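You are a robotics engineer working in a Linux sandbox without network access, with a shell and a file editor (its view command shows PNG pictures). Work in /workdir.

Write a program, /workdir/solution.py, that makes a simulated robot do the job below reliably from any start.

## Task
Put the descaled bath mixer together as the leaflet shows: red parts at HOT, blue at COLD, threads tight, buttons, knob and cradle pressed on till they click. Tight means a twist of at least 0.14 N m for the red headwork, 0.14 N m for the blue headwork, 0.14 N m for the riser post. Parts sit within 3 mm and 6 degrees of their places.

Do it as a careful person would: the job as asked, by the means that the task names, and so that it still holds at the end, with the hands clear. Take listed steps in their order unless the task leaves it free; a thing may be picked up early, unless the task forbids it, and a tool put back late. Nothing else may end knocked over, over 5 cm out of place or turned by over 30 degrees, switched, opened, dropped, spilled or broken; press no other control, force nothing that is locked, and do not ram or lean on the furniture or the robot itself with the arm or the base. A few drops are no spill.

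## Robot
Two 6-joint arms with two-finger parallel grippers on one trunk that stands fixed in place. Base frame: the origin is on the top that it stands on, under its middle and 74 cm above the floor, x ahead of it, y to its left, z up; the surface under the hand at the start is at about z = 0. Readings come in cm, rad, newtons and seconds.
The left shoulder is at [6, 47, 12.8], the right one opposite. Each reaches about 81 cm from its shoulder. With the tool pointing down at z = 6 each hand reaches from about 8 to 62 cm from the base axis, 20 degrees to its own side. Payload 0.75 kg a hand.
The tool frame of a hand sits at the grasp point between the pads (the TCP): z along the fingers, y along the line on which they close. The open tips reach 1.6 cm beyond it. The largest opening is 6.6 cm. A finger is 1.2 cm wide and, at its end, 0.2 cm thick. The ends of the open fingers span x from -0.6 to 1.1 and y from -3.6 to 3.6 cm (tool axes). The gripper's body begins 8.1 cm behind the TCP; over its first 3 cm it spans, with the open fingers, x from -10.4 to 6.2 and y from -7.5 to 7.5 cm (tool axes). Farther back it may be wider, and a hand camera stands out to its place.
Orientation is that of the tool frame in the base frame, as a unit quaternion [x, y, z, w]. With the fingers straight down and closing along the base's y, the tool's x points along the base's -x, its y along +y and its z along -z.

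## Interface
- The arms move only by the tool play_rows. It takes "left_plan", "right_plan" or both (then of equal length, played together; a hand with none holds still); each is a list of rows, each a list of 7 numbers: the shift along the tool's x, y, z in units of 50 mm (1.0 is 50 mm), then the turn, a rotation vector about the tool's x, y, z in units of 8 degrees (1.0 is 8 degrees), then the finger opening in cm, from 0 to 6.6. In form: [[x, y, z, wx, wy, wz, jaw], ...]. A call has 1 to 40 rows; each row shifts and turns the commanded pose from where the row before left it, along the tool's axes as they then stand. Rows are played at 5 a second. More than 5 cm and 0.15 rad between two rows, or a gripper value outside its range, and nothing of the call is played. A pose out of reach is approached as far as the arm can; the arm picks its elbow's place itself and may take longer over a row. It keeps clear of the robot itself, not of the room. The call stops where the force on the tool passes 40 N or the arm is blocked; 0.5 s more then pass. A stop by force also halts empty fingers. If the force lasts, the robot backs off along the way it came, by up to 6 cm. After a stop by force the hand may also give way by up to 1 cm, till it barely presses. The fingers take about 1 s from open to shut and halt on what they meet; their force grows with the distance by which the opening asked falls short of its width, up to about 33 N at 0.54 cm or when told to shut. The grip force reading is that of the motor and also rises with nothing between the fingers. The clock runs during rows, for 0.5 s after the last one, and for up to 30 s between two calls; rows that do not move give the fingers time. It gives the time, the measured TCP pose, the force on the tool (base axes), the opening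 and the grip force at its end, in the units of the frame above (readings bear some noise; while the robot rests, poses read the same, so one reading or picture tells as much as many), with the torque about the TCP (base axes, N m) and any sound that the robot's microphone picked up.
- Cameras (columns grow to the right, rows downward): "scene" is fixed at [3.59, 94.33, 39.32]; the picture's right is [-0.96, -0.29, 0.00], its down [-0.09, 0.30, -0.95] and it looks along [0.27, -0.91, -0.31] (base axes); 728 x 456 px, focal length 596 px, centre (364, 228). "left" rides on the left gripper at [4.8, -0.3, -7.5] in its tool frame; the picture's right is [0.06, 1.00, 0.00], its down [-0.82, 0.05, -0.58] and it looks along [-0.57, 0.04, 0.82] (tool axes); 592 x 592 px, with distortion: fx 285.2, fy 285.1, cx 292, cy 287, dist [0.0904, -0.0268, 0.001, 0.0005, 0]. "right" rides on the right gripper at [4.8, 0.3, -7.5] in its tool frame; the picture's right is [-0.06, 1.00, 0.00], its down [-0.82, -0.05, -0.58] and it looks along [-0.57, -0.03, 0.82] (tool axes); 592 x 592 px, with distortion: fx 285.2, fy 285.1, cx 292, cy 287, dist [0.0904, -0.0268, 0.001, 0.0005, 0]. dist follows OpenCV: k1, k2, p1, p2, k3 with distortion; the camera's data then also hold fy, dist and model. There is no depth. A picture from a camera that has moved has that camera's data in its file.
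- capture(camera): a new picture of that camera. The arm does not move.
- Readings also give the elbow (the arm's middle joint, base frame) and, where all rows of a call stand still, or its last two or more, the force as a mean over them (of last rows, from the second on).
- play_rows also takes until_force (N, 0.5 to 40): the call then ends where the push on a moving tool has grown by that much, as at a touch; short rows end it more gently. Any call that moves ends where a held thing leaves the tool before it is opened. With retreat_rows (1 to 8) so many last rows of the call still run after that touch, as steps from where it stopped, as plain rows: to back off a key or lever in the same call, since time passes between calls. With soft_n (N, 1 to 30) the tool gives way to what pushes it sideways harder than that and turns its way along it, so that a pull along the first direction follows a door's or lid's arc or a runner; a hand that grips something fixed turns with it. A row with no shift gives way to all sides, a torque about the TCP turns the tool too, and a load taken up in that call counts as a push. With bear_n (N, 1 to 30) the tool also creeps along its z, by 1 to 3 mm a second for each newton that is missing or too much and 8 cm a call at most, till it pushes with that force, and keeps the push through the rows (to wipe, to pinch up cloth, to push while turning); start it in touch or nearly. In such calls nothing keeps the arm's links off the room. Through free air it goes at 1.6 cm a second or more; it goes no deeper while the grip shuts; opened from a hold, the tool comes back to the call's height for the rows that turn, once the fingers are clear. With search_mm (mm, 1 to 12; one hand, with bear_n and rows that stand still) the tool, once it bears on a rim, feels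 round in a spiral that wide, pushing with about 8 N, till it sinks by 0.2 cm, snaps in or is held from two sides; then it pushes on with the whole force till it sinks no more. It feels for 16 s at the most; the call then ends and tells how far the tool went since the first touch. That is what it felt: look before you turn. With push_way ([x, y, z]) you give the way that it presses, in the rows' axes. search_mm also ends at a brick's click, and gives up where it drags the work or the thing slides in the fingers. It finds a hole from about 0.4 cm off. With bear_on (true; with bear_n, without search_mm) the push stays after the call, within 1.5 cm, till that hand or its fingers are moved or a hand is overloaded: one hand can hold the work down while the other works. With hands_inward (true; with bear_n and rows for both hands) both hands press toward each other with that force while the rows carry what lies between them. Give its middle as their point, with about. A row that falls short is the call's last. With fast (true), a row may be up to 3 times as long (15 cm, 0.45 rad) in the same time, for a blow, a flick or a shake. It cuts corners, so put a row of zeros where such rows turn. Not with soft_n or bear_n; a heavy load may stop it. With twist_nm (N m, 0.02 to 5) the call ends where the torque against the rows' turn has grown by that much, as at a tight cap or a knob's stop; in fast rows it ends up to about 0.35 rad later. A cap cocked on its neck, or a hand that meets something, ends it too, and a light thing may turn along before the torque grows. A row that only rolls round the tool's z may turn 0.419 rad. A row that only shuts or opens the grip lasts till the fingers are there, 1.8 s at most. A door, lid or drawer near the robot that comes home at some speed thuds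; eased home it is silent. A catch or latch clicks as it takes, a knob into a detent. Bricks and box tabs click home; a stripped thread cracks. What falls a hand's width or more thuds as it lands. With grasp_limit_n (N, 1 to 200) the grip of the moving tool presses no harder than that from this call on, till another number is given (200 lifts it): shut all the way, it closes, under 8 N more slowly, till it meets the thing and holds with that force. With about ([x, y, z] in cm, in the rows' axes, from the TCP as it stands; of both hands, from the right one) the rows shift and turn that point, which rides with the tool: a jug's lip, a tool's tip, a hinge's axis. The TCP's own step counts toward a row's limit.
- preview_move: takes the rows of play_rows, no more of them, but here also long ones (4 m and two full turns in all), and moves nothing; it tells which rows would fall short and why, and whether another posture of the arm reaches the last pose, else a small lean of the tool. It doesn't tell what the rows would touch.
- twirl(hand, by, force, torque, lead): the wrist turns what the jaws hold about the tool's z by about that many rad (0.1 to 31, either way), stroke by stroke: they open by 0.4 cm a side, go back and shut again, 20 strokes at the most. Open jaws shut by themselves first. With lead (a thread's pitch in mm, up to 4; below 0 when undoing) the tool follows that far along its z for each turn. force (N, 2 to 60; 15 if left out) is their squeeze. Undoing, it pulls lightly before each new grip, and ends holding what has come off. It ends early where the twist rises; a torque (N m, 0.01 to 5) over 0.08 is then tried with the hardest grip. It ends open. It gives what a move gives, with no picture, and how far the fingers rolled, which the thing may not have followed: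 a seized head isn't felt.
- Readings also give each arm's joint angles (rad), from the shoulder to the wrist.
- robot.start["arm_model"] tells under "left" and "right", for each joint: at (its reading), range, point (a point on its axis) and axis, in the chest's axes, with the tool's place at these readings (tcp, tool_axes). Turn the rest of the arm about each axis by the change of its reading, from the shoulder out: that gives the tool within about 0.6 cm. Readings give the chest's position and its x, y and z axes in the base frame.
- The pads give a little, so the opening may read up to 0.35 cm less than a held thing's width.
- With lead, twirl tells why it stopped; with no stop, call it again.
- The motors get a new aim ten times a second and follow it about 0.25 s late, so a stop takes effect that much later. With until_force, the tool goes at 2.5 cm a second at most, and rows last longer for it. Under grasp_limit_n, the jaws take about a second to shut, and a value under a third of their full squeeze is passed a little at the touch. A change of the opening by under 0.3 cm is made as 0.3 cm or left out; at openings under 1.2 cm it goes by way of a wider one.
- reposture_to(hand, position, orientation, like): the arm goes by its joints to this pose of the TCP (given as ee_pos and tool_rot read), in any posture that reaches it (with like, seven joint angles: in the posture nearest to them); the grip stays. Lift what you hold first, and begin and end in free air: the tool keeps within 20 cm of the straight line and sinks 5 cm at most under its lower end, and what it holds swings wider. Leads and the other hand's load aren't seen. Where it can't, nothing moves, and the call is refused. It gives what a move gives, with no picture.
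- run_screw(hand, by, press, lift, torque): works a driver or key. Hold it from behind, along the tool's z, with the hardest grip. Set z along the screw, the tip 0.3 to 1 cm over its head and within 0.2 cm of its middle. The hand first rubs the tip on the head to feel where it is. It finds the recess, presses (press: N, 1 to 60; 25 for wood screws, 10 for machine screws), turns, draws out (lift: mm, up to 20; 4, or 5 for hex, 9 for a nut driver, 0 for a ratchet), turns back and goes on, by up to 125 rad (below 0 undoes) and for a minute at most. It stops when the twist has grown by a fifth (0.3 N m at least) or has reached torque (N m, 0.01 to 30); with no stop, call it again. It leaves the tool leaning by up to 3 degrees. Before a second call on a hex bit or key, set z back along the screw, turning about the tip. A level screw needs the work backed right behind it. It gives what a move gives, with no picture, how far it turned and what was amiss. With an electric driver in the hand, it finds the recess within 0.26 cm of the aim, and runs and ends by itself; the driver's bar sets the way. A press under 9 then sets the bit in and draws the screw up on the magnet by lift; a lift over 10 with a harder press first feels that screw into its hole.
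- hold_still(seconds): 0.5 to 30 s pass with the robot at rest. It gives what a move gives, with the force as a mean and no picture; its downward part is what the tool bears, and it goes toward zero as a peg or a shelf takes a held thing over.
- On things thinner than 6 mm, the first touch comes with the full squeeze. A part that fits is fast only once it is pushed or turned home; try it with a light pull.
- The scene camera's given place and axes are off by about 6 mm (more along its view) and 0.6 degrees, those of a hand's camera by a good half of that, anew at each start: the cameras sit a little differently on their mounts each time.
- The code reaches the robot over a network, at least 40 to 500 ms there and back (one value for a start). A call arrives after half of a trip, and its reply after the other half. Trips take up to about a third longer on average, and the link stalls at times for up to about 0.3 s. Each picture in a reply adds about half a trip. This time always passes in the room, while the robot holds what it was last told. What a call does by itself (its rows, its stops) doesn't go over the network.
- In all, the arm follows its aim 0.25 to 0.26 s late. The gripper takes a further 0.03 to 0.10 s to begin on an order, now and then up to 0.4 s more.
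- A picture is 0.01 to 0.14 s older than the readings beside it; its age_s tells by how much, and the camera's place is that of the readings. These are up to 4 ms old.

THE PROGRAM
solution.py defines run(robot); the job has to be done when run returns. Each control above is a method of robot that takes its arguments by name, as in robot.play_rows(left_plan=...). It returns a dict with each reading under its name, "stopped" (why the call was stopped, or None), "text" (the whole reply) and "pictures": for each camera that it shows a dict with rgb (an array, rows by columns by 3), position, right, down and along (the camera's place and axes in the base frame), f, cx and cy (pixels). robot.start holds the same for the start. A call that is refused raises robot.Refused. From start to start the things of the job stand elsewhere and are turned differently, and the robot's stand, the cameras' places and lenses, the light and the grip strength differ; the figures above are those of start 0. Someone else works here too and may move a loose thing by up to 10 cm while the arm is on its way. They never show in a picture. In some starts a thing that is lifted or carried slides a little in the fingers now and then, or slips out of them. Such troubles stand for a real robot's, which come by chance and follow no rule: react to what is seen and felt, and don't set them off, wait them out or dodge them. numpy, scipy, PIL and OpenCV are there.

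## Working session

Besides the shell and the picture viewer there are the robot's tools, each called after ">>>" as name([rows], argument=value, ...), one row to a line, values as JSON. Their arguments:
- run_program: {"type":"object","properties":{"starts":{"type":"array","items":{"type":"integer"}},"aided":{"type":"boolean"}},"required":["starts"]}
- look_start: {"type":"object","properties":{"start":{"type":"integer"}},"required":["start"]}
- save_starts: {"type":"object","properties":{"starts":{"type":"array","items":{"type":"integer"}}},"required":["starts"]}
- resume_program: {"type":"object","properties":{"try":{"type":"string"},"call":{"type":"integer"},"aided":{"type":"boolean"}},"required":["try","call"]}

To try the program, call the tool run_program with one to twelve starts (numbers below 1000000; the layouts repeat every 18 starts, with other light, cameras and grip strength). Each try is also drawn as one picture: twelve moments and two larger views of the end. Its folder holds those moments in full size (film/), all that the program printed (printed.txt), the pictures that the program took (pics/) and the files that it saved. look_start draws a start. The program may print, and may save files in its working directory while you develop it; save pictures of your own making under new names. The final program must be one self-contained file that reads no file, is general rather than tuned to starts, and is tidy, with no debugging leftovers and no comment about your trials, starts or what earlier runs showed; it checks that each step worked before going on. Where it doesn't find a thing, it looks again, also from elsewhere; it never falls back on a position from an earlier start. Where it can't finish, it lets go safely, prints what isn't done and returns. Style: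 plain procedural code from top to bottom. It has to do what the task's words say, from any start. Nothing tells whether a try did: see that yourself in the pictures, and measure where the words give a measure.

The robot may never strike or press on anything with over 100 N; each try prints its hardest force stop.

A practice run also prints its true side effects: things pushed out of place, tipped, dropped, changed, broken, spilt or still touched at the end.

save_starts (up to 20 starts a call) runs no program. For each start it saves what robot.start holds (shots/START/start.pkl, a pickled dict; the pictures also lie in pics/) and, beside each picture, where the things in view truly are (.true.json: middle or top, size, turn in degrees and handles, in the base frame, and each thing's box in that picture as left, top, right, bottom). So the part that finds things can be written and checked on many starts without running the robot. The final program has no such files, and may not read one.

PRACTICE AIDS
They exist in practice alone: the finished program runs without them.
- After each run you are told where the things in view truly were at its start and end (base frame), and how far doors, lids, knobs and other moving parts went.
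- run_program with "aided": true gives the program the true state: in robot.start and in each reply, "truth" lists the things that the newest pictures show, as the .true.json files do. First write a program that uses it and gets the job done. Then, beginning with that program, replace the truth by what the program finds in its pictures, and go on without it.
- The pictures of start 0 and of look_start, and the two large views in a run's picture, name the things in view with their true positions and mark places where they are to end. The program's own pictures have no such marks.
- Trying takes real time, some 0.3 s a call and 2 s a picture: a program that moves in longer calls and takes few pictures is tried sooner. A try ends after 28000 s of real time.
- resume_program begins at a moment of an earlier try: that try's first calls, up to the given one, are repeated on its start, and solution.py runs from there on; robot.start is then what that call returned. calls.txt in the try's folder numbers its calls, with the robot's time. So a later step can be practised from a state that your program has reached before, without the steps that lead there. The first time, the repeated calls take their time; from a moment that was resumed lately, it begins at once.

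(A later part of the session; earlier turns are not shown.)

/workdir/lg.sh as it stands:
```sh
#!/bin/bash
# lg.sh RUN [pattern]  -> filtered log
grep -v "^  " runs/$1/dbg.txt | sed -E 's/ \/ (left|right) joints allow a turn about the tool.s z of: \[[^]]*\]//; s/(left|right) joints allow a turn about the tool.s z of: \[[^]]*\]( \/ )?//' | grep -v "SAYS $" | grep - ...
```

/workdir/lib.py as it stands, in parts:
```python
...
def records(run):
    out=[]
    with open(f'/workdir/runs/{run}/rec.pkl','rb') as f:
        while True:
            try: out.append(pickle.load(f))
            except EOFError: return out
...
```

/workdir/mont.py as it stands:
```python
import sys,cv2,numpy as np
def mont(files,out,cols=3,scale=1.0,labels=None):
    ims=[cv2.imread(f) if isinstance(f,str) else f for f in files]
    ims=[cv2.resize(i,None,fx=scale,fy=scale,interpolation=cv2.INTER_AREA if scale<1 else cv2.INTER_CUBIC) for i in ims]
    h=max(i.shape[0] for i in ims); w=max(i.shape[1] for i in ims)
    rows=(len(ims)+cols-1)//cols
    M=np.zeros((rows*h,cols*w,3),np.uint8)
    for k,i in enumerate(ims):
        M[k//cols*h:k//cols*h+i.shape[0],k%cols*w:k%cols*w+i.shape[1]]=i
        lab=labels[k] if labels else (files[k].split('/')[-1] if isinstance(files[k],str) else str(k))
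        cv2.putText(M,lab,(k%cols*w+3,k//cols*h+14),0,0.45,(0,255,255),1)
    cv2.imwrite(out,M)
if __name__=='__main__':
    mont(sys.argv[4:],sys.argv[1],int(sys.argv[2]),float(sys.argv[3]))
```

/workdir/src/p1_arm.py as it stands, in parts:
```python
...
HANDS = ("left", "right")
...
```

>>> run_program(starts=[18,21,26,33,35,50], aided=true)

```text
start 18: the program ran to its end; ended at 295 s after 180 calls; force stops 0; side effects: none; picture: runs/012_start18/film.png
truly, at the start (base frame, cm): bath mixer body middle [33.8, 4.1, 4.6], turned -94.0 degrees; washer jumper middle [31.7, 36.3, 2.3], turned -176.0 degrees; washer jumper middle [36.9, 40.8, 2.3], turned -4.0 degrees; bell shroud middle [42.0, 20.8, 2.2], turned 9.0 degrees; diverter piston middle [31.2, 25.8, 2.4], turned -102.0 degrees; cross handle middle [23.8, -20.8, 1.8], turned -171.0 degrees; cross handle middle [21.1, -31.8, 1.8], turned -76.0 degrees; shower handset middle [39.0, -26.5, 3.4], turned -94.0 degrees; red headwork middle [25.4, 43.2, 1.1], turned 128.0 degrees; red index button middle [26.2, 30.5, 1.5], turned 33.0 degrees; blue headwork middle [47.1, 34.9, 2.1], turned -25.0 degrees; blue index button middle [22.2, 12.6, 0.7], turned -145.0 degrees; diverter knob middle [35.9, 24.3, 1.9], turned 179.0 degrees; riser post middle [32.0, -19.4, 6.2], turned -94.0 degrees; handset cradle middle [31.2, -30.9, 3.1], turned -94.0 degrees; valve parts board middle [35.7, 32.0, 1.0], turned -94.0 degrees
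truly, at the end (base frame, cm): bath mixer body middle [33.9, 4.1, 4.6], turned -94.0 degrees; washer jumper middle [31.7, 36.3, 2.3], turned -176.0 degrees; bell shroud middle [47.2, 42.4, 2.0], turned -56.0 degrees; washer jumper middle [36.9, 40.8, 2.3], turned -4.0 degrees; bell shroud middle [42.0, 20.8, 2.2], turned 9.0 degrees; diverter piston middle [31.2, 25.8, 2.4], turned -102.0 degrees; cross handle middle [23.8, -20.8, 1.8], turned -171.0 degrees; cross handle middle [21.1, -31.8, 1.8], turned -76.0 degrees; shower handset middle [39.0, -26.5, 3.4], turned -94.0 degrees; red headwork middle [25.4, 43.2, 1.1], turned 128.0 degrees; blue headwork middle [47.1, 34.9, 2.1], turned -25.0 degrees; blue index button middle [22.2, 12.6, 0.7], turned -145.0 degrees; diverter knob middle [35.9, 24.3, 1.9], turned 179.0 degrees; riser post middle [36.2, 3.9, 13.6], turned -47.0 degrees; handset cradle middle [31.2, -30.9, 3.1], turned -94.0 degrees; valve parts board middle [35.7, 32.0, 1.0], turned -94.0 degrees

start 21: the program ran to its end; ended at 516 s after 394 calls; force stops 0; side effects: none; picture: runs/012_start21/film.png
truly, at the start (base frame, cm): bath mixer body middle [35.4, 1.7, 4.6], turned 105.0 degrees; washer jumper middle [12.2, 32.2, 1.7], turned 80.0 degrees; bell shroud middle [24.4, 35.1, 2.4], turned -75.0 degrees; washer jumper middle [28.1, 39.8, 2.3], turned 44.0 degrees; bell shroud middle [26.2, 28.3, 2.4], turned -75.0 degrees; diverter piston middle [32.4, 25.6, 2.4], turned -109.0 degrees; cross handle middle [32.5, -22.5, 1.8], turned -79.0 degrees; cross handle middle [34.1, -30.8, 1.8], turned -79.0 degrees; shower handset middle [47.7, -27.2, 3.4], turned -79.0 degrees; red headwork middle [17.9, 34.8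, 2.1], turned -54.0 degrees; red index button middle [16.0, 25.7, 1.5], turned 135.0 degrees; blue headwork middle [33.1, 33.7, 1.8], turned -36.0 degrees; blue index button middle [20.2, 3.0, 0.7], turned -40.0 degrees; diverter knob middle [25.4, 22.2, 1.9], turned -75.0 degrees; riser post middle [39.1, -22.2, 6.2], turned -79.0 degrees; handset cradle middle [41.3, -33.5, 3.1], turned -79.0 degrees
truly, at the end (base frame, cm): bath mixer body middle [35.2, 1.5, 4.6], turned 104.0 degrees; washer jumper middle [12.2, 32.2, 1.7], turned 80.0 degrees; bell shroud middle [24.4, 35.1, 2.4], turned -75.0 degrees; washer jumper middle [28.1, 39.8, 2.3], turned 44.0 degrees; bell shroud middle [26.2, 28.3, 2.4], turned -75.0 degrees; diverter piston middle [32.4, 25.6, 2.4], turned -109.0 degrees; cross handle middle [32.5, -22.5, 1.8], turned -79.0 degrees; cross handle middle [34.1, -30.8, 1.8], turned -79.0 degrees; shower handset middle [47.7, -27.2, 3.4], turned -79.0 degrees; red headwork middle [35.0, -7.8, 11.1], turned 179.0 degrees; red index button middle [16.0, 25.7, 1.5], turned 135.0 degrees; blue headwork middle [33.1, 33.7, 1.8], turned -36.0 degrees; blue index button middle [20.2, 3.0, 0.7], turned -40.0 degrees; diverter knob middle [25.4, 22.2, 1.9], turned -75.0 degrees; riser post middle [32.9, 1.0, 13.6], turned 100.0 degrees; handset cradle middle [41.3, -33.5, 3.1], turned -79.0 degrees

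start 26: the program ran to its end; ended at 260 s after 176 calls; force stops 0; side effects: none; picture: runs/012_start26/film.png
truly, at the start (base frame, cm): bath mixer body middle [27.7, 4.2, 4.6], turned -16.0 degrees; washer jumper middle [40.4, 42.4, 2.3], turned -74.0 degrees; bell shroud middle [26.9, 45.2, 2.0], turned -53.0 degrees; washer jumper middle [36.4, 36.5, 2.3], turned -147.0 degrees; bell shroud middle [34.0, 31.9, 2.4], turned -93.0 degrees; diverter piston middle [39.9, 28.8, 2.4], turned 132.0 degrees; cross handle middle [22.7, -15.3, 1.8], turned -100.0 degrees; cross handle middle [21.2, -23.6, 1.8], turned -100.0 degrees; shower handset middle [35.1, -25.2, 3.4], turned -100.0 degrees; red headwork middle [45.2, 39.9, 2.1], turned 33.0 degrees; red index button middle [27.4, 29.9, 1.5], turned -73.0 degrees; blue headwork middle [22.3, 35.3, 2.1], turned 175.0 degrees; blue index button middle [20.6, 27.3, 0.7], turned -73.0 degrees; diverter knob middle [31.2, 26.4, 1.9], turned -93.0 degrees; riser post middle [28.9, -17.4, 6.2], turned -100.0 degrees; handset cradle middle [26.8, -28.8, 3.1], turned -100.0 degrees
truly, at the end (base frame, cm): bath mixer body middle [27.4, 3.8, 4.6], turned -18.0 degrees; washer jumper middle [40.4, 42.4, 2.3], turned -74.0 degrees; bell shroud middle [26.9, 45.2, 2.0], turned -53.0 degrees; bell shroud middle [34.0, 31.9, 2.4], turned -93.0 degrees; diverter piston middle [39.9, 28.8, 2.4], turned 132.0 degrees; cross handle middle [22.7, -15.3, 1.8], turned -100.0 degrees; cross handle middle [21.2, -23.6, 1.8], turned -100.0 degrees; shower handset middle [35.1, -25.2, 3.4], turned -100.0 degrees; red headwork middle [45.2, 39.9, 2.1], turned 33.0 degrees; blue headwork middle [22.3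, 35.3, 2.1], turned 175.0 degrees; blue index button middle [20.6, 27.3, 0.7], turned -73.0 degrees; diverter knob middle [31.2, 26.4, 1.9], turned -93.0 degrees; riser post middle [28.1, 6.0, 13.6], turned -110.0 degrees; handset cradle middle [26.8, -28.8, 3.1], turned -100.0 degrees; valve parts board middle [33.5, 33.5, 1.0], turned -93.0 degrees; shower parts board middle [27.8, -23.3, 2.2], turned -100.0 degrees

start 33: the program ran to its end; ended at 770 s after 424 calls; force stops 0; side effects: none; picture: runs/012_start33/film.png
truly, at the start (base frame, cm): bath mixer body middle [35.6, -3.4, 4.6], turned -96.0 degrees; washer jumper middle [45.7, 17.9, 2.3], turned -21.0 degrees; bell shroud middle [49.3, 29.3, 2.4], turned -68.0 degrees; washer jumper middle [25.0, 27.4, 0.6], turned -97.0 degrees; bell shroud middle [39.0, 22.8, 2.4], turned -96.0 degrees; diverter piston middle [31.3, 31.6, 2.4], turned 107.0 degrees; cross handle middle [25.3, -21.1, 1.8], turned 151.0 degrees; cross handle middle [23.5, -38.5, 1.8], turned 169.0 degrees; shower handset middle [39.8, -34.6, 3.4], turned -96.0 degrees; red headwork middle [38.7, 36.8, 1.0], turned 88.0 degrees; red index button middle [29.7, 22.8, 1.5], turned 97.0 degrees; blue headwork middle [42.1, 27.6, 2.1], turned -78.0 degrees; blue index button middle [30.4, 18.2, 1.5], turned -96.0 degrees; diverter knob middle [39.2, 16.7, 1.9], turned 76.0 degrees; riser post middle [33.1, -27.3, 6.2], turned -96.0 degrees; handset cradle middle [31.8, -38.7, 3.1], turned -96.0 degrees
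truly, at the end (base frame, cm): bath mixer body middle [36.9, -3.6, 4.6], turned -102.0 degrees; washer jumper middle [45.7, 17.9, 2.3], turned -21.0 degrees; bell shroud middle [49.3, 29.3, 2.4], turned -68.0 degrees; washer jumper middle [25.0, 27.4, 0.6], turned -97.0 degrees; bell shroud middle [39.0, 22.8, 2.4], turned -96.0 degrees; diverter piston middle [31.3, 31.6, 2.4], turned 107.0 degrees; cross handle middle [25.3, -21.1, 1.8], turned 151.0 degrees; cross handle middle [23.5, -38.5, 1.8], turned 169.0 degrees; shower handset middle [39.8, -34.6, 3.4], turned -96.0 degrees; red headwork middle [41.1, 4.7, 11.1], turned 135.0 degrees; red index button middle [29.7, 22.8, 1.5], turned 97.0 degrees; blue headwork middle [42.1, 27.6, 2.1], turned -78.0 degrees; blue index button middle [30.4, 18.2, 1.5], turned -96.0 degrees; diverter knob middle [39.2, 16.7, 1.9], turned 76.0 degrees; riser post middle [39.2, -4.1, 13.6], turned -82.0 degrees; handset cradle middle [31.8, -38.7, 3.1], turned -96.0 degrees

start 35: the program ran to its end; ended at 619 s after 444 calls; force stops 0; side effects: none; picture: runs/012_start35/film.png
truly, at the start (base frame, cm): bath mixer body middle [38.0, 3.7, 4.6], turned -87.0 degrees; washer jumper middle [28.7, 38.3, 2.3], turned -87.0 degrees; bell shroud middle [34.8, 39.3, 2.4], turned 41.0 degrees; washer jumper middle [28.9, 33.8, 2.3], turned -87.0 degrees; bell shroud middle [34.5, 29.6, 2.4], turned -150.0 degrees; diverter piston middle [25.6, 43.6, 0.8], turned -178.0 degrees; cross handle middle [32.6, -21.1, 1.8], turned -89.0 degrees; cross handle middle [31.0, -30.8, 1.8], turned -88.0 degrees; shower handset middle [46.7, -28.5, 3.4], turned -89.0 degrees; red headwork middle [41.5, 41.3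, 2.1], turned 152.0 degrees; red index button middle [29.2, 28.8, 1.5], turned -87.0 degrees; blue headwork middle [42.5, 23.3, 2.1], turned -149.0 degrees; blue index button middle [24.7, 21.8, 0.7], turned -59.0 degrees; diverter knob middle [34.2, 22.7, 1.9], turned 37.0 degrees; riser post middle [39.1, -22.0, 6.2], turned -89.0 degrees; handset cradle middle [39.3, -33.5, 3.1], turned -89.0 degrees
truly, at the end (base frame, cm): bath mixer body middle [38.7, 3.7, 4.6], turned -89.0 degrees; washer jumper middle [28.7, 38.3, 2.3], turned -87.0 degrees; bell shroud middle [34.8, 39.3, 2.4], turned 41.0 degrees; washer jumper middle [28.9, 33.8, 2.3], turned -87.0 degrees; bell shroud middle [34.5, 29.6, 2.4], turned -150.0 degrees; diverter piston middle [25.6, 43.6, 0.8], turned -178.0 degrees; cross handle middle [32.6, -21.1, 1.8], turned -89.0 degrees; cross handle middle [31.0, -30.8, 1.8], turned -88.0 degrees; shower handset middle [46.7, -28.5, 3.4], turned -89.0 degrees; red headwork middle [40.9, 12.8, 11.1], turned 77.0 degrees; red index button middle [29.2, 28.8, 1.5], turned -87.0 degrees; blue headwork middle [42.5, 23.3, 2.1], turned -148.0 degrees; blue index button middle [24.7, 21.8, 0.7], turned -59.0 degrees; diverter knob middle [34.2, 22.7, 1.9], turned 37.0 degrees; riser post middle [41.1, 3.8, 13.6], turned -167.0 degrees; handset cradle middle [39.3, -33.5, 3.1], turned -89.0 degrees

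start 50: the program ran to its end; ended at 264 s after 185 calls; force stops 0; side effects: none; picture: runs/012_start50/film.png
truly, at the start (base frame, cm): bath mixer body middle [30.3, -5.4, 4.6], turned 9.0 degrees; washer jumper middle [17.1, 29.2, 2.3], turned -162.0 degrees; bell shroud middle [36.5, 20.6, 2.4], turned 23.0 degrees; washer jumper middle [26.3, 31.3, 2.3], turned 38.0 degrees; bell shroud middle [27.5, 25.1, 2.4], turned -79.0 degrees; diverter piston middle [23.7, 35.1, 2.4], turned -109.0 degrees; cross handle middle [28.7, -21.7, 1.8], turned 113.0 degrees; cross handle middle [29.6, -34.9, 1.8], turned 76.0 degrees; shower handset middle [44.4, -28.3, 3.4], turned -82.0 degrees; red headwork middle [33.0, 33.3, 4.2], turned -79.0 degrees; red index button middle [15.7, 19.2, 1.0], turned -89.0 degrees; blue headwork middle [35.1, 27.7, 2.1], turned -78.0 degrees; blue index button middle [17.7, 6.8, 0.7], turned -158.0 degrees; diverter knob middle [29.6, 19.7, 1.9], turned 144.0 degrees; riser post middle [36.1, -22.9, 6.2], turned -82.0 degrees; handset cradle middle [37.7, -34.3, 3.1], turned -82.0 degrees
truly, at the end (base frame, cm): bath mixer body middle [30.3, -5.4, 4.6], turned 9.0 degrees; washer jumper middle [17.1, 29.2, 2.3], turned -162.0 degrees; bell shroud middle [36.5, 20.6, 2.4], turned 23.0 degrees; washer jumper middle [26.3, 31.3, 2.3], turned 38.0 degrees; bell shroud middle [27.5, 25.1, 2.4], turned -79.0 degrees; diverter piston middle [23.7, 35.1, 2.4], turned -109.0 degrees; cross handle middle [28.7, -21.7, 1.8], turned 113.0 degrees; cross handle middle [29.6, -34.9, 1.8], turned 76.0 degrees; shower handset middle [44.4, -28.3, 3.4], turned -82.0 degrees; red headwork middle [33.0, 33.3, 4.2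], turned -79.0 degrees; red index button middle [15.7, 19.2, 1.0], turned -89.0 degrees; blue headwork middle [35.1, 27.7, 2.1], turned -78.0 degrees; blue index button middle [17.7, 6.8, 0.7], turned -158.0 degrees; diverter knob middle [29.6, 19.7, 1.9], turned 144.0 degrees; riser post middle [30.0, -3.1, 13.6], turned -74.0 degrees; handset cradle middle [37.7, -34.3, 3.1], turned -82.0 degrees
```

```bash
cd /workdir; for s in 18 21 26 33 35 50; do echo == $s; ./lg.sh 012_start$s "EXP|HEARD|SETBACK|missing|PLAN" 260 | grep -v "EXP jaw" | grep -vE "tip 1.8|tip 1.3 \[[^]]* -?[01]\.[0-9 ]*\]"| sed 's/, / /g' | head -24; done; ./lg.sh 012_start18 "EXP jaw"; python3 - <<'E'
from lib import *
for s in (18,21,26,33,35,50): print(s,[max(r[3][h+'_grasp_force'] for r in records('012_start%d'%s) if h+'_grasp_force' in r[3]) for h in HANDS])
E
```

```text
== 18
[38 73s] missing []
[38 73s] PLAN riser 0.69 riser direct right (0 0 -20) [ 32.4  -19.92   6.15]
[111 211s] EXP post 0.189
[119 220s] EXP post undo open 1.29 1.29 turned -0.0972 [3 -17 -17 -14 -14 -17 -18 -17]
[131 233s] EXP post redo open 1.29 1.29 turned 0.335 [19 15 13 12 12 13 8 15 15 14 18 18]
[136 243s] EXP tip 1 [-0.4  -1.    3.45] [ 4.7 -6.8  4. ]
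[138 246s] EXP z [-0.16 -0.12  1.33] [-0.4 -1.1 -0.2]
[161 270s] EXP nut open 3.39 3.39 turned 0.593 [23 26 25 26 29 24 37 44 47 54 55 57 51 54 58 55 39 52 57 67 80 82]
[161 270s] EXP z [-0.48 -0.04  1.38] [-2.4  6.6 10.2]
== 21
[38 65s] missing []
[38 65s] PLAN riser 0.469 riser direct right (0 0 10) [ 39.41 -22.12   6.15]
[113 199s] EXP post 0.209
[121 207s] EXP post undo open 1.21 1.13 turned -0.107 [-3 -5 -1 0 -7 -3 -5 -4]
[133 218s] EXP post redo open 1.13 1.04 turned 0.342 [6 11 6 18 22 23 21 20 10 7 9 14]
[138 227s] EXP tip 1 [-0.43 -1.39  3.78] [ 3.4 -7.2  4.5]
[140 229s] EXP z [-0.18 -0.    1.49] [-5.5  9.   4.9]
[171 258s] EXP nut open 3.37 2.56 turned 0.877 [24 19 17 20 15 20 16 8 3 -16 10 8 16 21 24 26 28 30 27 25 28 41 49 43 46 48 44 49 28 28]
[171 258s] EXP z [-0.44  0.15  2.33] [-7.6 12.8 13.7]
[179 267s] PLAN red headwork 1.44 red headwork direct left (1 0 -60) [17.81 34.89  2.1 ]
[349 470s] EXP hex undo open 2.54 2.54 turned -0.246 [3 -18 -29 -28 -20 -24 -23 -21 -23 -20 -20 -19 -13 -11]
[377 497s] EXP hex open 2.54 2.2 turned 0.824 [0 15 15 17 20 24 25 24 24 26 27 28 31 40 49 56 56 58 54 55 52 52 48 41 47 39 20 -2]
== 26
[38 66s] missing []
[38 66s] PLAN riser 0.674 riser direct right (1 0 -20) [ 28.82 -17.45   6.15]
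[112 191s] EXP post 0.182
[120 199s] EXP post undo open 1.29 1.29 turned -0.0927 [1 -14 -18 -20 -19 -17 -15 -19]
[132 210s] EXP post redo open 1.29 1.29 turned 0.325 [9 7 11 15 13 17 22 20 21 21 23 19]
[137 219s] EXP tip 1 [-0.74 -2.81  2.93] [-0.9 -0.8 12.7]
[139 221s] EXP z [-0.14 -0.16  1.28] [-1.2  4.   9.4]
[157 238s] EXP nut open 3.48 3.36 turned 0.447 [26 25 28 25 27 24 42 19 39 46 60 63 77 72 74 73 91]
[157 238s] EXP z [-0.75 -0.39  1.35] [ 1.1 -6.5 12.4]
== 33
[38 85s] missing []
[38 85s] PLAN riser 0.357 riser direct right (1 0 -10) [ 32.97 -27.14   6.15]
[106 232s] EXP post 0.26
[114 244s] EXP post undo open 0.78 0.75 turned -0.0916 [18 -4 -6 -6 -11 -14 -14 -15]
[124 258s] EXP post redo open 0.75 0.7 turned 0.26 [16 24 25 29 28 13 16 21 29 36]
[129 269s] EXP tip 1 [4.18 0.94 3.39] [6.6 7.1 3.6]
[131 272s] EXP z [ 0.36 -0.32  1.37] [-10.5 -12.3   8.1]
[162 316s] EXP nut open 3.35 2.31 turned 0.876 [0 2 7 7 13 10 25 27 24 22 18 30 28 31 31 32 32 38 38 45 50 49 33 33 38 35 42 34 39 23]
[162 316s] EXP z [ 0.36 -0.57  2.42] [-16.9 -23.4  11.8]
[170 328s] PLAN red headwork 2.6 red headwork direct left (2 0 -70) [38.37 36.91  1.4 ]
[196 380s] SETBACK the mixer is not where it was
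[356 670s] EXP hex undo open 2.53 2.53 turned -0.245 [6 -20 -29 -23 -30 -25 -25 -28 -22 -22 -19 -21 -20 -16]
[406 741s] EXP hex open 2.53 0 turned 1.47 [17 20 20 22 19 22 23 26 33 28 27 29 38 46 45 44 42 44 37 35 24 49 63 77 79 75 82 94 98 5 7 7 8 14 18 21 25 13 31 28 29 36 54 72 73 7 24 17 14 12]
== 35
[38 68s] missing []
[38 68s] PLAN riser 1.12 riser direct right (0 0 30) [ 38.76 -22.27   6.15]
[40 94s] SETBACK the riser is not where it was
[48 108s] PLAN riser 1.12 riser direct right (0 0 30) [ 38.77 -22.25   6.15]
[122 232s] EXP post 0.17
[130 240s] EXP post undo open 1.2 1.14 turned -0.112 [-5 -9 -14 -5 -5 -5 -4 -5]
[142 252s] EXP post redo open 1.14 1.04 turned 0.344 [13 12 12 19 19 20 0 1 6 5 7 17]
[147 261s] EXP tip 1 [ 0.29 -1.43  1.42] [ 4.2 -5.9  3.1]
[148 263s] EXP tip 0.7 [ 0.42 -1.51  4.47] [  7.9 -10.3   4.5]
[150 265s] EXP z [-0.15  0.09  1.38] [-5.2  7.6  9.7]
[181 295s] EXP nut open 3.32 0.62 turned 0.887 [21 20 27 25 24 23 27 26 42 43 39 36 19 26 20 28 34 24 36 15 20 6 38 36 43 45 42 46 45 30]
[181 295s] EXP z [-0.66  0.06  2.72] [-13.1  14.9  15.2]
[189 304s] PLAN red headwork 1.58 red headwork direct left (1 0 -80) [41.48 40.63  2.11]
[208 344s] PLAN red headwork 0.0689 red headwork direct left (1 0 0) [40.3  12.11 11.56]
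[376 549s] EXP hex undo open 2.52 2.52 turned -0.244 [13 -8 -27 -28 -30 -24 -20 -21 -18 -16 -19 -15 -13 -16]
[426 599s] EXP hex open 2.52 2.38 turned 1.47 [14 16 16 19 23 22 28 26 26 28 24 37 56 65 64 58 58 57 57 53 51 48 52 48 50 10 36 25 33 -1 5 5 10 15 21 21 19 22 29 26 36 37 41 24 40 39 20 23 32 22]
== 50
[38 65s] missing []
[38 65s] PLAN riser 0.219 riser direct right (1 0 0) [ 36.08 -22.59   6.15]
[111 186s] EXP post 0.208
[119 194s] EXP post undo open 1.3 1.3 turned -0.0907 [2 -7 -13 -13 -10 -15 -14 -18]
[131 206s] EXP post redo open 1.3 1.3 turned 0.335 [18 16 18 21 17 15 13 15 11 12 8 10]
[136 214s] EXP tip 1 [1.72 1.13 3.85] [5.7 5.9 4.8]
[138 216s] EXP z [0.09 0.01 1.4 ] [-1.9 -4.  -0.3]
[166 242s] EXP nut open 3.51 3.4 turned 0.752 [27 31 30 29 27 35 27 27 22 12 13 18 30 40 45 49 59 59 58 54 50 63 69 67 75 79 89]
[166 242s] EXP z [ 0.14 -0.38  1.39] [-2.7 -3.5 12.9]
[172 291s] EXP jaw 6.6 [np.float64(16.0), np.float64(12.5)]
[173 293s] EXP jaw 2.7 [np.float64(14.0), np.float64(13.0)]
[174 294s] EXP jaw 0 [np.float64(13.5), np.float64(13.0)]
18 [33.9, 33.1]
21 [31.8, 31.7]
26 [33.7, 33.3]
33 [33.8, 33.8]
35 [33.7, 33.3]
50 [24.1, 31.6]
```

```bash
cd /workdir && ls && wc -l src/*.py && cat src/p9_job.py
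```

```text
__pycache__
a.txt
b.txt
base0.py
bench.py
boot.py
build.py
col.pkl
crops.py
crops2.py
dev0.py
devhook.py
ed.py
errm.py
find0.txt
find1.txt
find4.txt
find5.txt
fing.pkl
fr.py
gt.py
inst_button.pkl
inst_cradle.pkl
inst_handle.pkl
inst_handset.pkl
inst_headwork.pkl
inst_jumper.pkl
inst_knob.pkl
inst_mixer.pkl
inst_piston.pkl
inst_riser.pkl
inst_shroud.pkl
kin.py
kin0.py
lg.sh
lib.py
m_dev.py
m_exp.py
m_fric.py
m_map.py
m_survey.py
mats.pkl
mont.py
old
pics
refine.py
runs
sfm.py
shots
solution.py
src
start0
t_bias.py
t_c.py
t_cal.py
t_cloud.py
t_col.py
t_col2.py
t_e.py
t_find.py
t_fing.py
t_fing2.py
t_fing3.py
t_fol.py
t_force.py
t_fr.py
t_grip.py
t_grp.py
t_h.py
t_leaf.py
t_map.py
t_mat.py
t_peg.py
t_plan.py
t_reach.py
t_rect.py
t_t.py
t_tw.py
t_v.py
t_x.py
tab.py
v
   198 src/p1_arm.py
   175 src/p2_motion.py
   217 src/p3_calib.py
   167 src/p4_shapes.py
   176 src/p5_fit.py
   320 src/p6_find.py
   313 src/p7_plan.py
   177 src/p8_see.py
   397 src/p9_job.py
  2140 total


# ---------------------------------------------------------------- the job
# For each step: the part, where it comes to rest on the mixer, how far above that it is clear of the mixer,
# how far above that it has to be in line, and what makes it fast.

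HOT, COLD = -9, 9
STEPS = [{"kind": kind, "place": vec(*place), "clear": clear, "mouth": mouth, "how": how}
         for kind, place, clear, mouth, how in (
             ("piston", (0, 0, 7.2), 1.9, 1.88, "drop"),
             ("jumper", (HOT, 0, 6.9), 1.6, 1.57, "drop"),
             ("jumper", (COLD, 0, 6.9), 1.6, 1.57, "drop"),
             ("red headwork", (HOT, 0, 8.27), 1.65, 1.63, "screw"),
             ("blue headwork", (COLD, 0, 8.27), 1.65, 1.63, "screw"),
             ("shroud", (HOT, 0, 8.55), 6.0, 3.15, "set"),
             ("shroud", (COLD, 0, 8.55), 6.0, 3.15, "set"),
             ("handle", (HOT, 0, 11.6), 2.9, 2.9, "set"),
             ("handle", (COLD, 0, 11.6), 2.9, 2.9, "set"),
             ("knob", (0, -5.6, 8.2), 1.0, 1.0, "press"),
             ("red button", (HOT, 0, 13.6), 0.9, 0.9, "press"),
             ("blue button", (COLD, 0, 13.6), 0.9, 0.9, "press"),
             ("riser", (0, 0, 8.75), 1.7, 0.75, "screw"),
             ("cradle", (0, 0, 17.8), 1.2, 1.15, "press"),
             ("handset", (0.28, 0, 21.0), 2.4, 1.0, "set"))]
THREAD_DEPTH, THREAD_PITCH = 0.53, 0.18
AMPLE_TWIST, ENOUGH_TWIST = 0.25, 0.185
SCREW_HOLDS = {"headwork": (1.15, 2.8), "riser": (3.4, 1.4)}


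def take(plan):
    """Takes up a part and lifts it clear."""
    thing, hand, grip = plan["thing"], plan["hand"], plan["grip"]
    arm, opening = ARM[hand], plan["width"] + plan["spare"]
    JOB["tried"].append(plan["at"])
    work_with(hand)
    travel(hand, backed_off(plan["at"], 5), OPEN)
    on_thing = chain(inverse(thing["pose"]), plan["at"])
    sight_loose(thing, look(hand))
    tell(None, thing, "take")  #DEV
    at = chain(thing["pose"], on_thing)
    slide(hand, backed_off(at, 2.5), jaw=opening, rest=2)
    miss = slide(hand, at, free=False)
    if 0.15 < norm(miss) < 0.5:
        miss = slide(hand, at, free=False)
    dbg("at part", 10 * miss, arm["force"])  #DEV
    if norm(miss) > 0.4:
        raise Setback("something is in the fingers' way")
    position, R = chain(inverse(tool(hand)), chain(at, inverse(grip)))
    set_jaw(hand, 0)
    dbg("opening", arm["opening"])  #DEV
    if not max(plan["width"] - 0.6, 0.25) < arm["opening"] < plan["width"] + 0.45:
        set_jaw(hand, opening)
        thing["lost"] = True
        raise Setback("the fingers did not shut on the part")
    centre, axis = position + R @ plan["point"], R @ plan["axis"]
    R = swing(axis, axis * vec(1, 0, 1)) @ R
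    arm.update(held=thing, plan=plan, squeezed=arm["opening"], grip=inverse((centre * vec(1, 0, 1) - R @ plan["point"], R)))
    rise(hand, 7 if thing["pose"][0][2] > 6 else 4)


def bring(hand, seat, height, **manner):
    """Moves the held part to a height over its seat; tells by how much it misses that."""
    slide(hand, chain(shifted(seat, height * UP), ARM[hand]["grip"]), **manner)
    miss = held_pose(hand)[0] - seat[0] - height * UP
    dbg("bring %.2f" % height, 10 * miss, ARM[hand]["force"])  #DEV
    return miss


def sight_work(hand, goal, anew=False):
    view = look(hand)
    sight_held(hand, view)
    if "place" in goal:
        sight_mixer(view, anew)


def lower(hand, goal, spin):
    """Lowers the held part onto its seat.  Where it meets a rim, it is tried again at the likeliest place left."""
    arm = ARM[hand]
    floor = release_height(goal, spin, arm["grip"], arm["plan"]["width"])
    spots = box_points((-0.45, -0.45, 0), (0.45, 0.45, 0), 0.05)
    passes = np.exp(-(norm(spots[:, None] - spots) / 0.13) ** 4)
    belief = np.exp(-0.5 * (norm(spots) / 0.11) ** 2) + 0.08 * np.exp(-0.5 * (norm(spots) / 0.25) ** 2)
    rim, aim, odds = goal["mouth"], np.zeros(3), belief
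    stem = mixer()["pose"][1] @ JOB.get(("stem", *goal["place"][:2]), np.zeros(3))
    for peck in range(9):
        seat = seat_of(goal, spin)
        for _ in range(2):
            if norm(bring(hand, shifted(seat, aim + stem * (rim > 1)), rim + 0.35) / vec(0.09, 0.09, 0.3)) < 1:
                break
        first, last = max(rim - 0.45, floor - 0.3), floor - 0.3 * (floor == 0)
        for height in np.linspace(first, last, int(max(first - last, 0) / 0.8 + 0.9) + 1):
            miss = bring(hand, shifted(seat, aim + stem * (height > 1)), height, step=0.3, free=False)
            if miss[2] > 0.65 or miss[2] > 0.15 and arm["force"][2] > 6:
                break
        level = height + miss[2]
        if level < floor + (0.15 + 0.06 * peck if goal["how"] == "screw" else 0.4):
            return
        tell(hand, arm["held"], "blocked at %.2f" % level)  #DEV
        tried = (aim + miss) * vec(1, 1, 0)
        odds = (odds if abs(level - rim) < 0.6 else belief) * (1 - 0.9 * np.exp(-(norm(spots - tried) / 0.13) ** 4))
        bring(hand, shifted(seat, tried + stem * (level > 1)), level + 0.4)
        sight_work(hand, goal)
        rim, aim = level, spots[(passes @ odds).argmax()]
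    raise Setback(f"the {goal['kind']} does not go onto its seat")


def press_down(hand, point, forces):
    """Presses harder and harder until something clicks."""
    start = tool(hand)[0]
    for force in forces:
        if JOB["clicks"] or norm(tool(hand)[0] - start) > 0.6:
            break
        push(hand, -force * UP, point)
        dbg("push", force, 10 * (tool(hand)[0] - start), ARM[hand]["force"])  #DEV


def let_go(hand):
    """Opens the fingers as far as there is room, and lifts them off the part."""
    arm = ARM[hand]
    tree, width = solid(all_but(arm["held"])), arm["plan"]["width"]
    relax(hand)
    arm["held"]["pose"], arm["held"] = held_pose(hand), None
    set_jaw(hand, next((opening for opening in (OPEN, width + 2) if crowding([tool(hand)], opening, tree) < 0.5), width + 1))
    rise(hand, 3.5)
    if arm["jaw"] < OPEN:
        set_jaw(hand, OPEN)


def put(hand, goal, spin):
    """Brings the held part to a goal, lets go of it and looks where it then is."""
    arm = ARM[hand]
    thing, hover = arm["held"], chain(shifted(seat_of(goal, spin), (goal["clear"] + 0.9) * UP), arm["grip"])
    backs = [hover[1] @ BACK_OFF * share for share in (1, 0.5)]
    poses = [shifted(hover, np.r_[back[:2], max(back[2], 0.7)]) for back in backs] + [shifted(hover, 0.7 * UP)]
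    travel(hand, next((pose for pose in poses if strain(hand, pose) < np.inf), hover))
    sight_work(hand, goal, anew=True)
    cost = put_cost(dict(arm["plan"], grip=arm["grip"]), goal, spin, solid(all_but(thing)))
    JOB["tried"].append(chain(seat_of(goal, spin), arm["grip"]))
    if cost == np.inf:
        raise Setback("the part has moved in the fingers")
    bring(hand, seat_of(goal, spin), goal["clear"] + 0.9)
    if "pose" in goal:
        floor = release_height(goal, spin, arm["grip"], arm["plan"]["width"])
        for height in (0.3, -0.1 if floor else -0.25):
            bring(hand, seat_of(goal, spin), floor + height, step=0.3, free=False)
        thing["lost"] = True
        return let_go(hand)
    sight_work(hand, goal)
    JOB["clicks"] = 0
    lower(hand, goal, spin)
    if goal["how"] == "press" and tool(hand)[1][2, 2] < -0.85:
        press_down(hand, held_pose(hand)[0], (12, 18))
    let_go(hand)
    sight_seated(thing, goal, look(hand))


def sight_seated(thing, goal, view, depth=0.0):
    """Looks at a part that should be on its seat, or that much deeper."""
    tell(None, thing, "seated")  #DEV
    sight_mixer(view)
    seat = seat_of(goal)[0] - depth * UP, levelled(thing["pose"][1])
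    sight_part(thing, view, [seat, thing["pose"]], [0.12, 0.12, 0.15, 0.04, 0.04, 0.06])


def is_seated(thing, goal):
    position, R = chain(inverse(seat_of(goal)), thing["pose"])
    period = 2 * np.pi / len(spins_of(thing["kind"], goal))
    yaw = (np.arctan2(R[1, 0], R[0, 0]) + period / 2) % period - period / 2
    depth = THREAD_DEPTH * (goal["how"] == "screw")
    dbg("seat?", position, np.degrees([angle(R[:, 2], UP), yaw]), level=1 if norm(position) < 3 else 2)  #DEV
    return (norm(position[:2]) < 0.27 and -0.3 - depth < position[2] < 0.3 and angle(R[:, 2], UP) < 0.09
            and (period < 1 or abs(yaw) < 0.085))


def press(thing, goal):
    """Presses a part home with the shut fingertips; tells whether it clicked."""
    tree, top = solid(all_but(thing)), vec(0, 0, thing["shape"]["centres"][norm(thing["shape"]["centres"][:, :2]) < 0.5, 2].max())
    options = []
    for hand, yaw, lean in product(HANDS, np.arange(12) * np.pi / 6, (0, 0.2, 0.4, 0.6)):
        R = rot_z(yaw) @ rot_x(lean) @ DOWN
        at = seat_of(goal)[0] + top - R @ TIP, R
        cost = effort(hand, [at, shifted(at, 2 * UP)]) + 3 * lean + crowding([at, shifted(at, 2 * UP)], 0, tree)
        options.append({"cost": cost + 0.01 * norm(tool(hand)[0] - at[0]), "hand": hand, "at": at})
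    plan = cheapest(options)
    if plan["cost"] == np.inf:
        raise Setback("the part's top is out of reach")
    hand, R = plan["hand"], plan["at"][1]
    JOB["tried"].append(plan["at"])
    work_with(hand)
    travel(hand, shifted(plan["at"], 2 * UP), OPEN)
    sight_seated(thing, goal, look(hand))
    at = seat_of(goal)[0] + top - R @ TIP, R
    slide(hand, shifted(at, 0.8 * UP), jaw=0, rest=5)
    for height in (0.3, -0.3):
        slide(hand, shifted(at, height * UP), step=0.3, free=height > 0)
    press_down(hand, at[0] + R @ TIP, (16, 22, 27, 31))
    relax(hand)
    rise(hand, 3)
    set_jaw(hand, OPEN)
    sight_seated(thing, goal, look(hand))
    return JOB["clicks"] > 0


def roll(hand, by, **options):
    """Turns the last joint alone."""
    return send(hand, [commanded(hand) + vec(0, 0, 0, 0, 0, by)] * 2, **options)


def screwing_plan(thing, goal):
    """The hand that screws a part down, and the readings of its last joint between which it has room."""
    height, width = SCREW_HOLDS[thing["kind"].split()[-1]]
    tree, options, turns = solid(all_but(thing)), [], np.arange(-11, 12) * np.pi / 12
    for hand in HANDS:
        q = joints_for(hand, (seat_of(goal)[0] + (height + TIP[2]) * UP, DOWN))
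        if q is not None:
            poses = [true_tool(hand, np.r_[q[:5], turn], ARM[hand]["play"]) for turn in turns]
            free = room(poses, *hand_points(width + 1.5), tree) > 0.6
            for count, first in product((20, 16, 12, 8, 4), range(len(turns))):
                if free[first:first + count + 1].sum() > count:
                    cost = strain(hand, poses[first]) + 8 / count + 0.01 * norm(tool(hand)[0] - poses[0][0])
                    options.append({"cost": cost, "hand": hand, "at": poses[first], "stroke": count * np.pi / 12, "width": width})
    return cheapest(options)


def twist(hand):
    """The torque, in N m, with which the wrist turns a thread in."""
    return -ARM[hand]["torque"] @ forward(hand, ARM[hand]["q"])[1][:, 2]


def tighten(hand, end):
    """Turns on in small steps till the twist is ample; gives the most twist that lasted for two of them."""
    twists = [0, 0]
    while len(twists) < 28 and ARM[hand]["q"][5] < end and min(twists[-2:]) < AMPLE_TWIST:
        roll(hand, 0.035 if twists[-1] < AMPLE_TWIST - 0.08 else 0.015)
        twists.append(twist(hand))
        dbg("twist", ARM[hand]["q"][5], ARM[hand]["opening"], "%.3f" % twists[-1], ARM[hand]["lag"][5])  #DEV
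    return max(map(min, twists, twists[1:]))


def screw(thing, goal):
    """Screws a part down, stroke by stroke; tells whether it got tight."""
    plan = screwing_plan(thing, goal)
    if plan["cost"] == np.inf:
        raise Setback("the thread is out of reach")
    hand, opening, stroke = plan["hand"], plan["width"] + 1.3, plan["stroke"]
    arm, on_seat = ARM[hand], plan["at"][0] - seat_of(goal)[0]
    dbg("SCREW", hand, plan["cost"], stroke)  #DEV
    work_with(hand)
    travel(hand, true_tool(hand, lifted(hand, joints_for(hand, plan["at"]), 1), arm["play"]), OPEN)
    sight_seated(thing, goal, look(hand))
    at = seat_of(goal)[0] + on_seat, plan["at"][1]
    above = joints_for(hand, at)
    if above is None:
        raise Setback("the thread is out of reach")
    follow(hand, joint_line(hand, arm["q"], lifted(hand, above, 0.2)), opening, rest=2)
    slide(hand, at)
    start, twists = arm["q"][5], [0]
    for turned in np.arange(0, 40, stroke):
        slide(hand, shifted(at, -min(turned / 2 / np.pi * THREAD_PITCH, THREAD_DEPTH) * UP))
        set_jaw(hand, 0)
        dbg("stroke", 10 * (tool(hand)[0] - at[0]), arm["opening"], twist(hand), arm["force"])  #DEV
        if arm["opening"] < plan["width"] - 0.6:
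            break
        slide(hand, shifted(tool(hand), -0.1 * UP), free=False)
        ran = roll(hand, start + stroke - arm["q"][5], twist_nm=0.12)
        dbg("rolled", arm["q"][5] - start, 10 * (tool(hand)[0] - at[0]), arm["opening"], twist(hand), arm["lag"][5], arm["force"])  #DEV
        if not ran or twist(hand) > 0.14:
            twists.append(tighten(hand, start + stroke + 0.1))
        EXP(hand, thing, goal, at, twists)  #DEV
        set_jaw(hand, opening)
        tell(hand, thing, "stroke")  #DEV
        if twists[-1] >= AMPLE_TWIST or sum(vec(*twists) > ENOUGH_TWIST) >= 3:
            break
        roll(hand, start - arm["q"][5])
    set_jaw(hand, opening)
    rise(hand, 3.5)
    set_jaw(hand, OPEN)
    sight_seated(thing, goal, look(hand), THREAD_DEPTH)
    return max(twists) > ENOUGH_TWIST and (thing["pose"][0] - seat_of(goal)[0])[2] < 0.25 - THREAD_DEPTH


def deliver(hand, goal):
    """Brings the held part to the goal, or sets it down where it can be taken up better."""
    arm = ARM[hand]
    thing, plan = arm["held"], arm["plan"]
    if plan.pop("thing", None) is None:
        plan = best_plan(thing, goal if thing["kind"] == goal.get("kind") else None, [dict(plan, grip=arm["grip"], cost=0)])
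        dbg("REPLAN", plan["cost"], "place" in plan.get("goal", ()))  #DEV
    if plan["cost"] == np.inf:
        raise Setback(f"there is no way to set the {thing['kind']} down")
    put(hand, plan["goal"], plan["spin"])


def advance(goal):
    """Does the next thing that a step needs; tells whether the step is then done."""
    lost = [thing for thing in THINGS if thing.get("lost")]
    holding = [hand for hand in HANDS if ARM[hand]["held"]]
    things = [thing for thing in THINGS if thing["kind"] == goal["kind"]]
    begun = [thing for thing in things if norm(thing["pose"][0] - seat_of(goal)[0]) < 4]
    if lost:
        find_again(lost[0])
    elif holding:
        deliver(holding[0], goal)
    elif not things:
        find([goal["kind"]], look_all_over() + look_all_over(), *TABLE)
    elif begun and is_seated(begun[0], goal):
        thing = begun[0]
        if goal["how"] == "screw" and not screw(thing, goal) or goal["how"] == "press" and not (JOB["clicks"] or press(thing, goal)):
            return False
        fix_to_mixer(thing, goal)
        return True
    else:
        plan = plan_fetch(begun or things, goal)
        dbg("PLAN", goal["kind"], plan["cost"], *([] if plan["cost"] == np.inf else [plan["thing"]["kind"], "direct" if "place" in plan["goal"] else "relay", plan["hand"], plan["key"], middle_of(plan["thing"])]))  #DEV
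        if plan["cost"] == np.inf:
            things[0]["lost"] = True
            raise Setback(f"there is no way to take the {goal['kind']}")
        take(plan)
    return False


def fix_to_mixer(thing, goal):
    """Makes a part that is in place a piece of the mixer's shape."""
    position, R = chain(inverse(mixer()["pose"]), thing["pose"])
    place = goal["place"] - THREAD_DEPTH * (goal["how"] == "screw") * UP
    offset = 0.6 * (position - place) * vec(1, 1, 0) * (goal["kind"] == "jumper")
    JOB["stem", place[0], place[1]] = offset
    mixer()["shape"] = joined(mixer()["shape"], moved(thing["shape"], (place + offset, levelled(R))))
    THINGS[:] = all_but(thing)


def withdraw():
    """After a setback, notes a part that has slipped out, and lifts the hand that was at work."""
    for hand in HANDS:
        arm = ARM[hand]
        if arm["held"] and arm["opening"] < arm["squeezed"] / 2:
            arm["held"].update(pose=held_pose(hand), lost=True)
            arm["held"] = None
        if room([shifted(tool(hand), -3 * UP)], *hand_points(arm["opening"]), solid(THINGS))[0] < 1 or arm["held"]:
            if not arm["held"] and arm["jaw"] < arm["opening"]:
                set_jaw(hand, arm["opening"] + 1)
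            rise(hand, 4)


def install(goal):
    """Works at a step until it is done; gives what keeps it from being done, if anything."""
    JOB["tried"], JOB["clicks"], trouble, upset = [], 0, "it could not be made fast", False
    searches = JOB["searches"]
    for _ in range(24):
        snapshot(goal)  #DEV
        if JOB["searches"] > searches + 5:
            return "a thing was not found"
        try:
            if upset:
                upset = False
                withdraw()
            if advance(goal):
                return None
        except Setback as setback:
            dbg("SETBACK", setback)  #DEV
            trouble, upset = str(setback), True
    return trouble


def clear_hands():
    """Sets down what is still held and takes both hands away."""
    for hand in HANDS:
        for _ in range(3):
            try:
                withdraw()
                if ARM[hand]["held"]:
                    ARM[hand]["plan"].pop("thing", None)
                    deliver(hand, {})
                park(hand)
                break
            except Setback as setback:
                print("While clearing the hands:", setback)


def run(robot):
    begin(robot)
    todo = list(STEPS)
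    try:
        trouble = resume(todo) and None if RESUME else None if survey() else "the mixer was not found"  #DEV
        """  #DEV
        trouble = None if survey() else "the mixer was not found"
        """  #DEV
    except Setback as setback:
        trouble = str(setback)
    while todo and not trouble:
        trouble = install(todo[0])
        todo = todo if trouble else todo[1:]
        dbg("DONE", len(STEPS) - len(todo), trouble)  #DEV
    if THINGS:
        clear_hands()
    if todo:
        print(f"Not done ({trouble}):", ", ".join(step["kind"] for step in todo))
```

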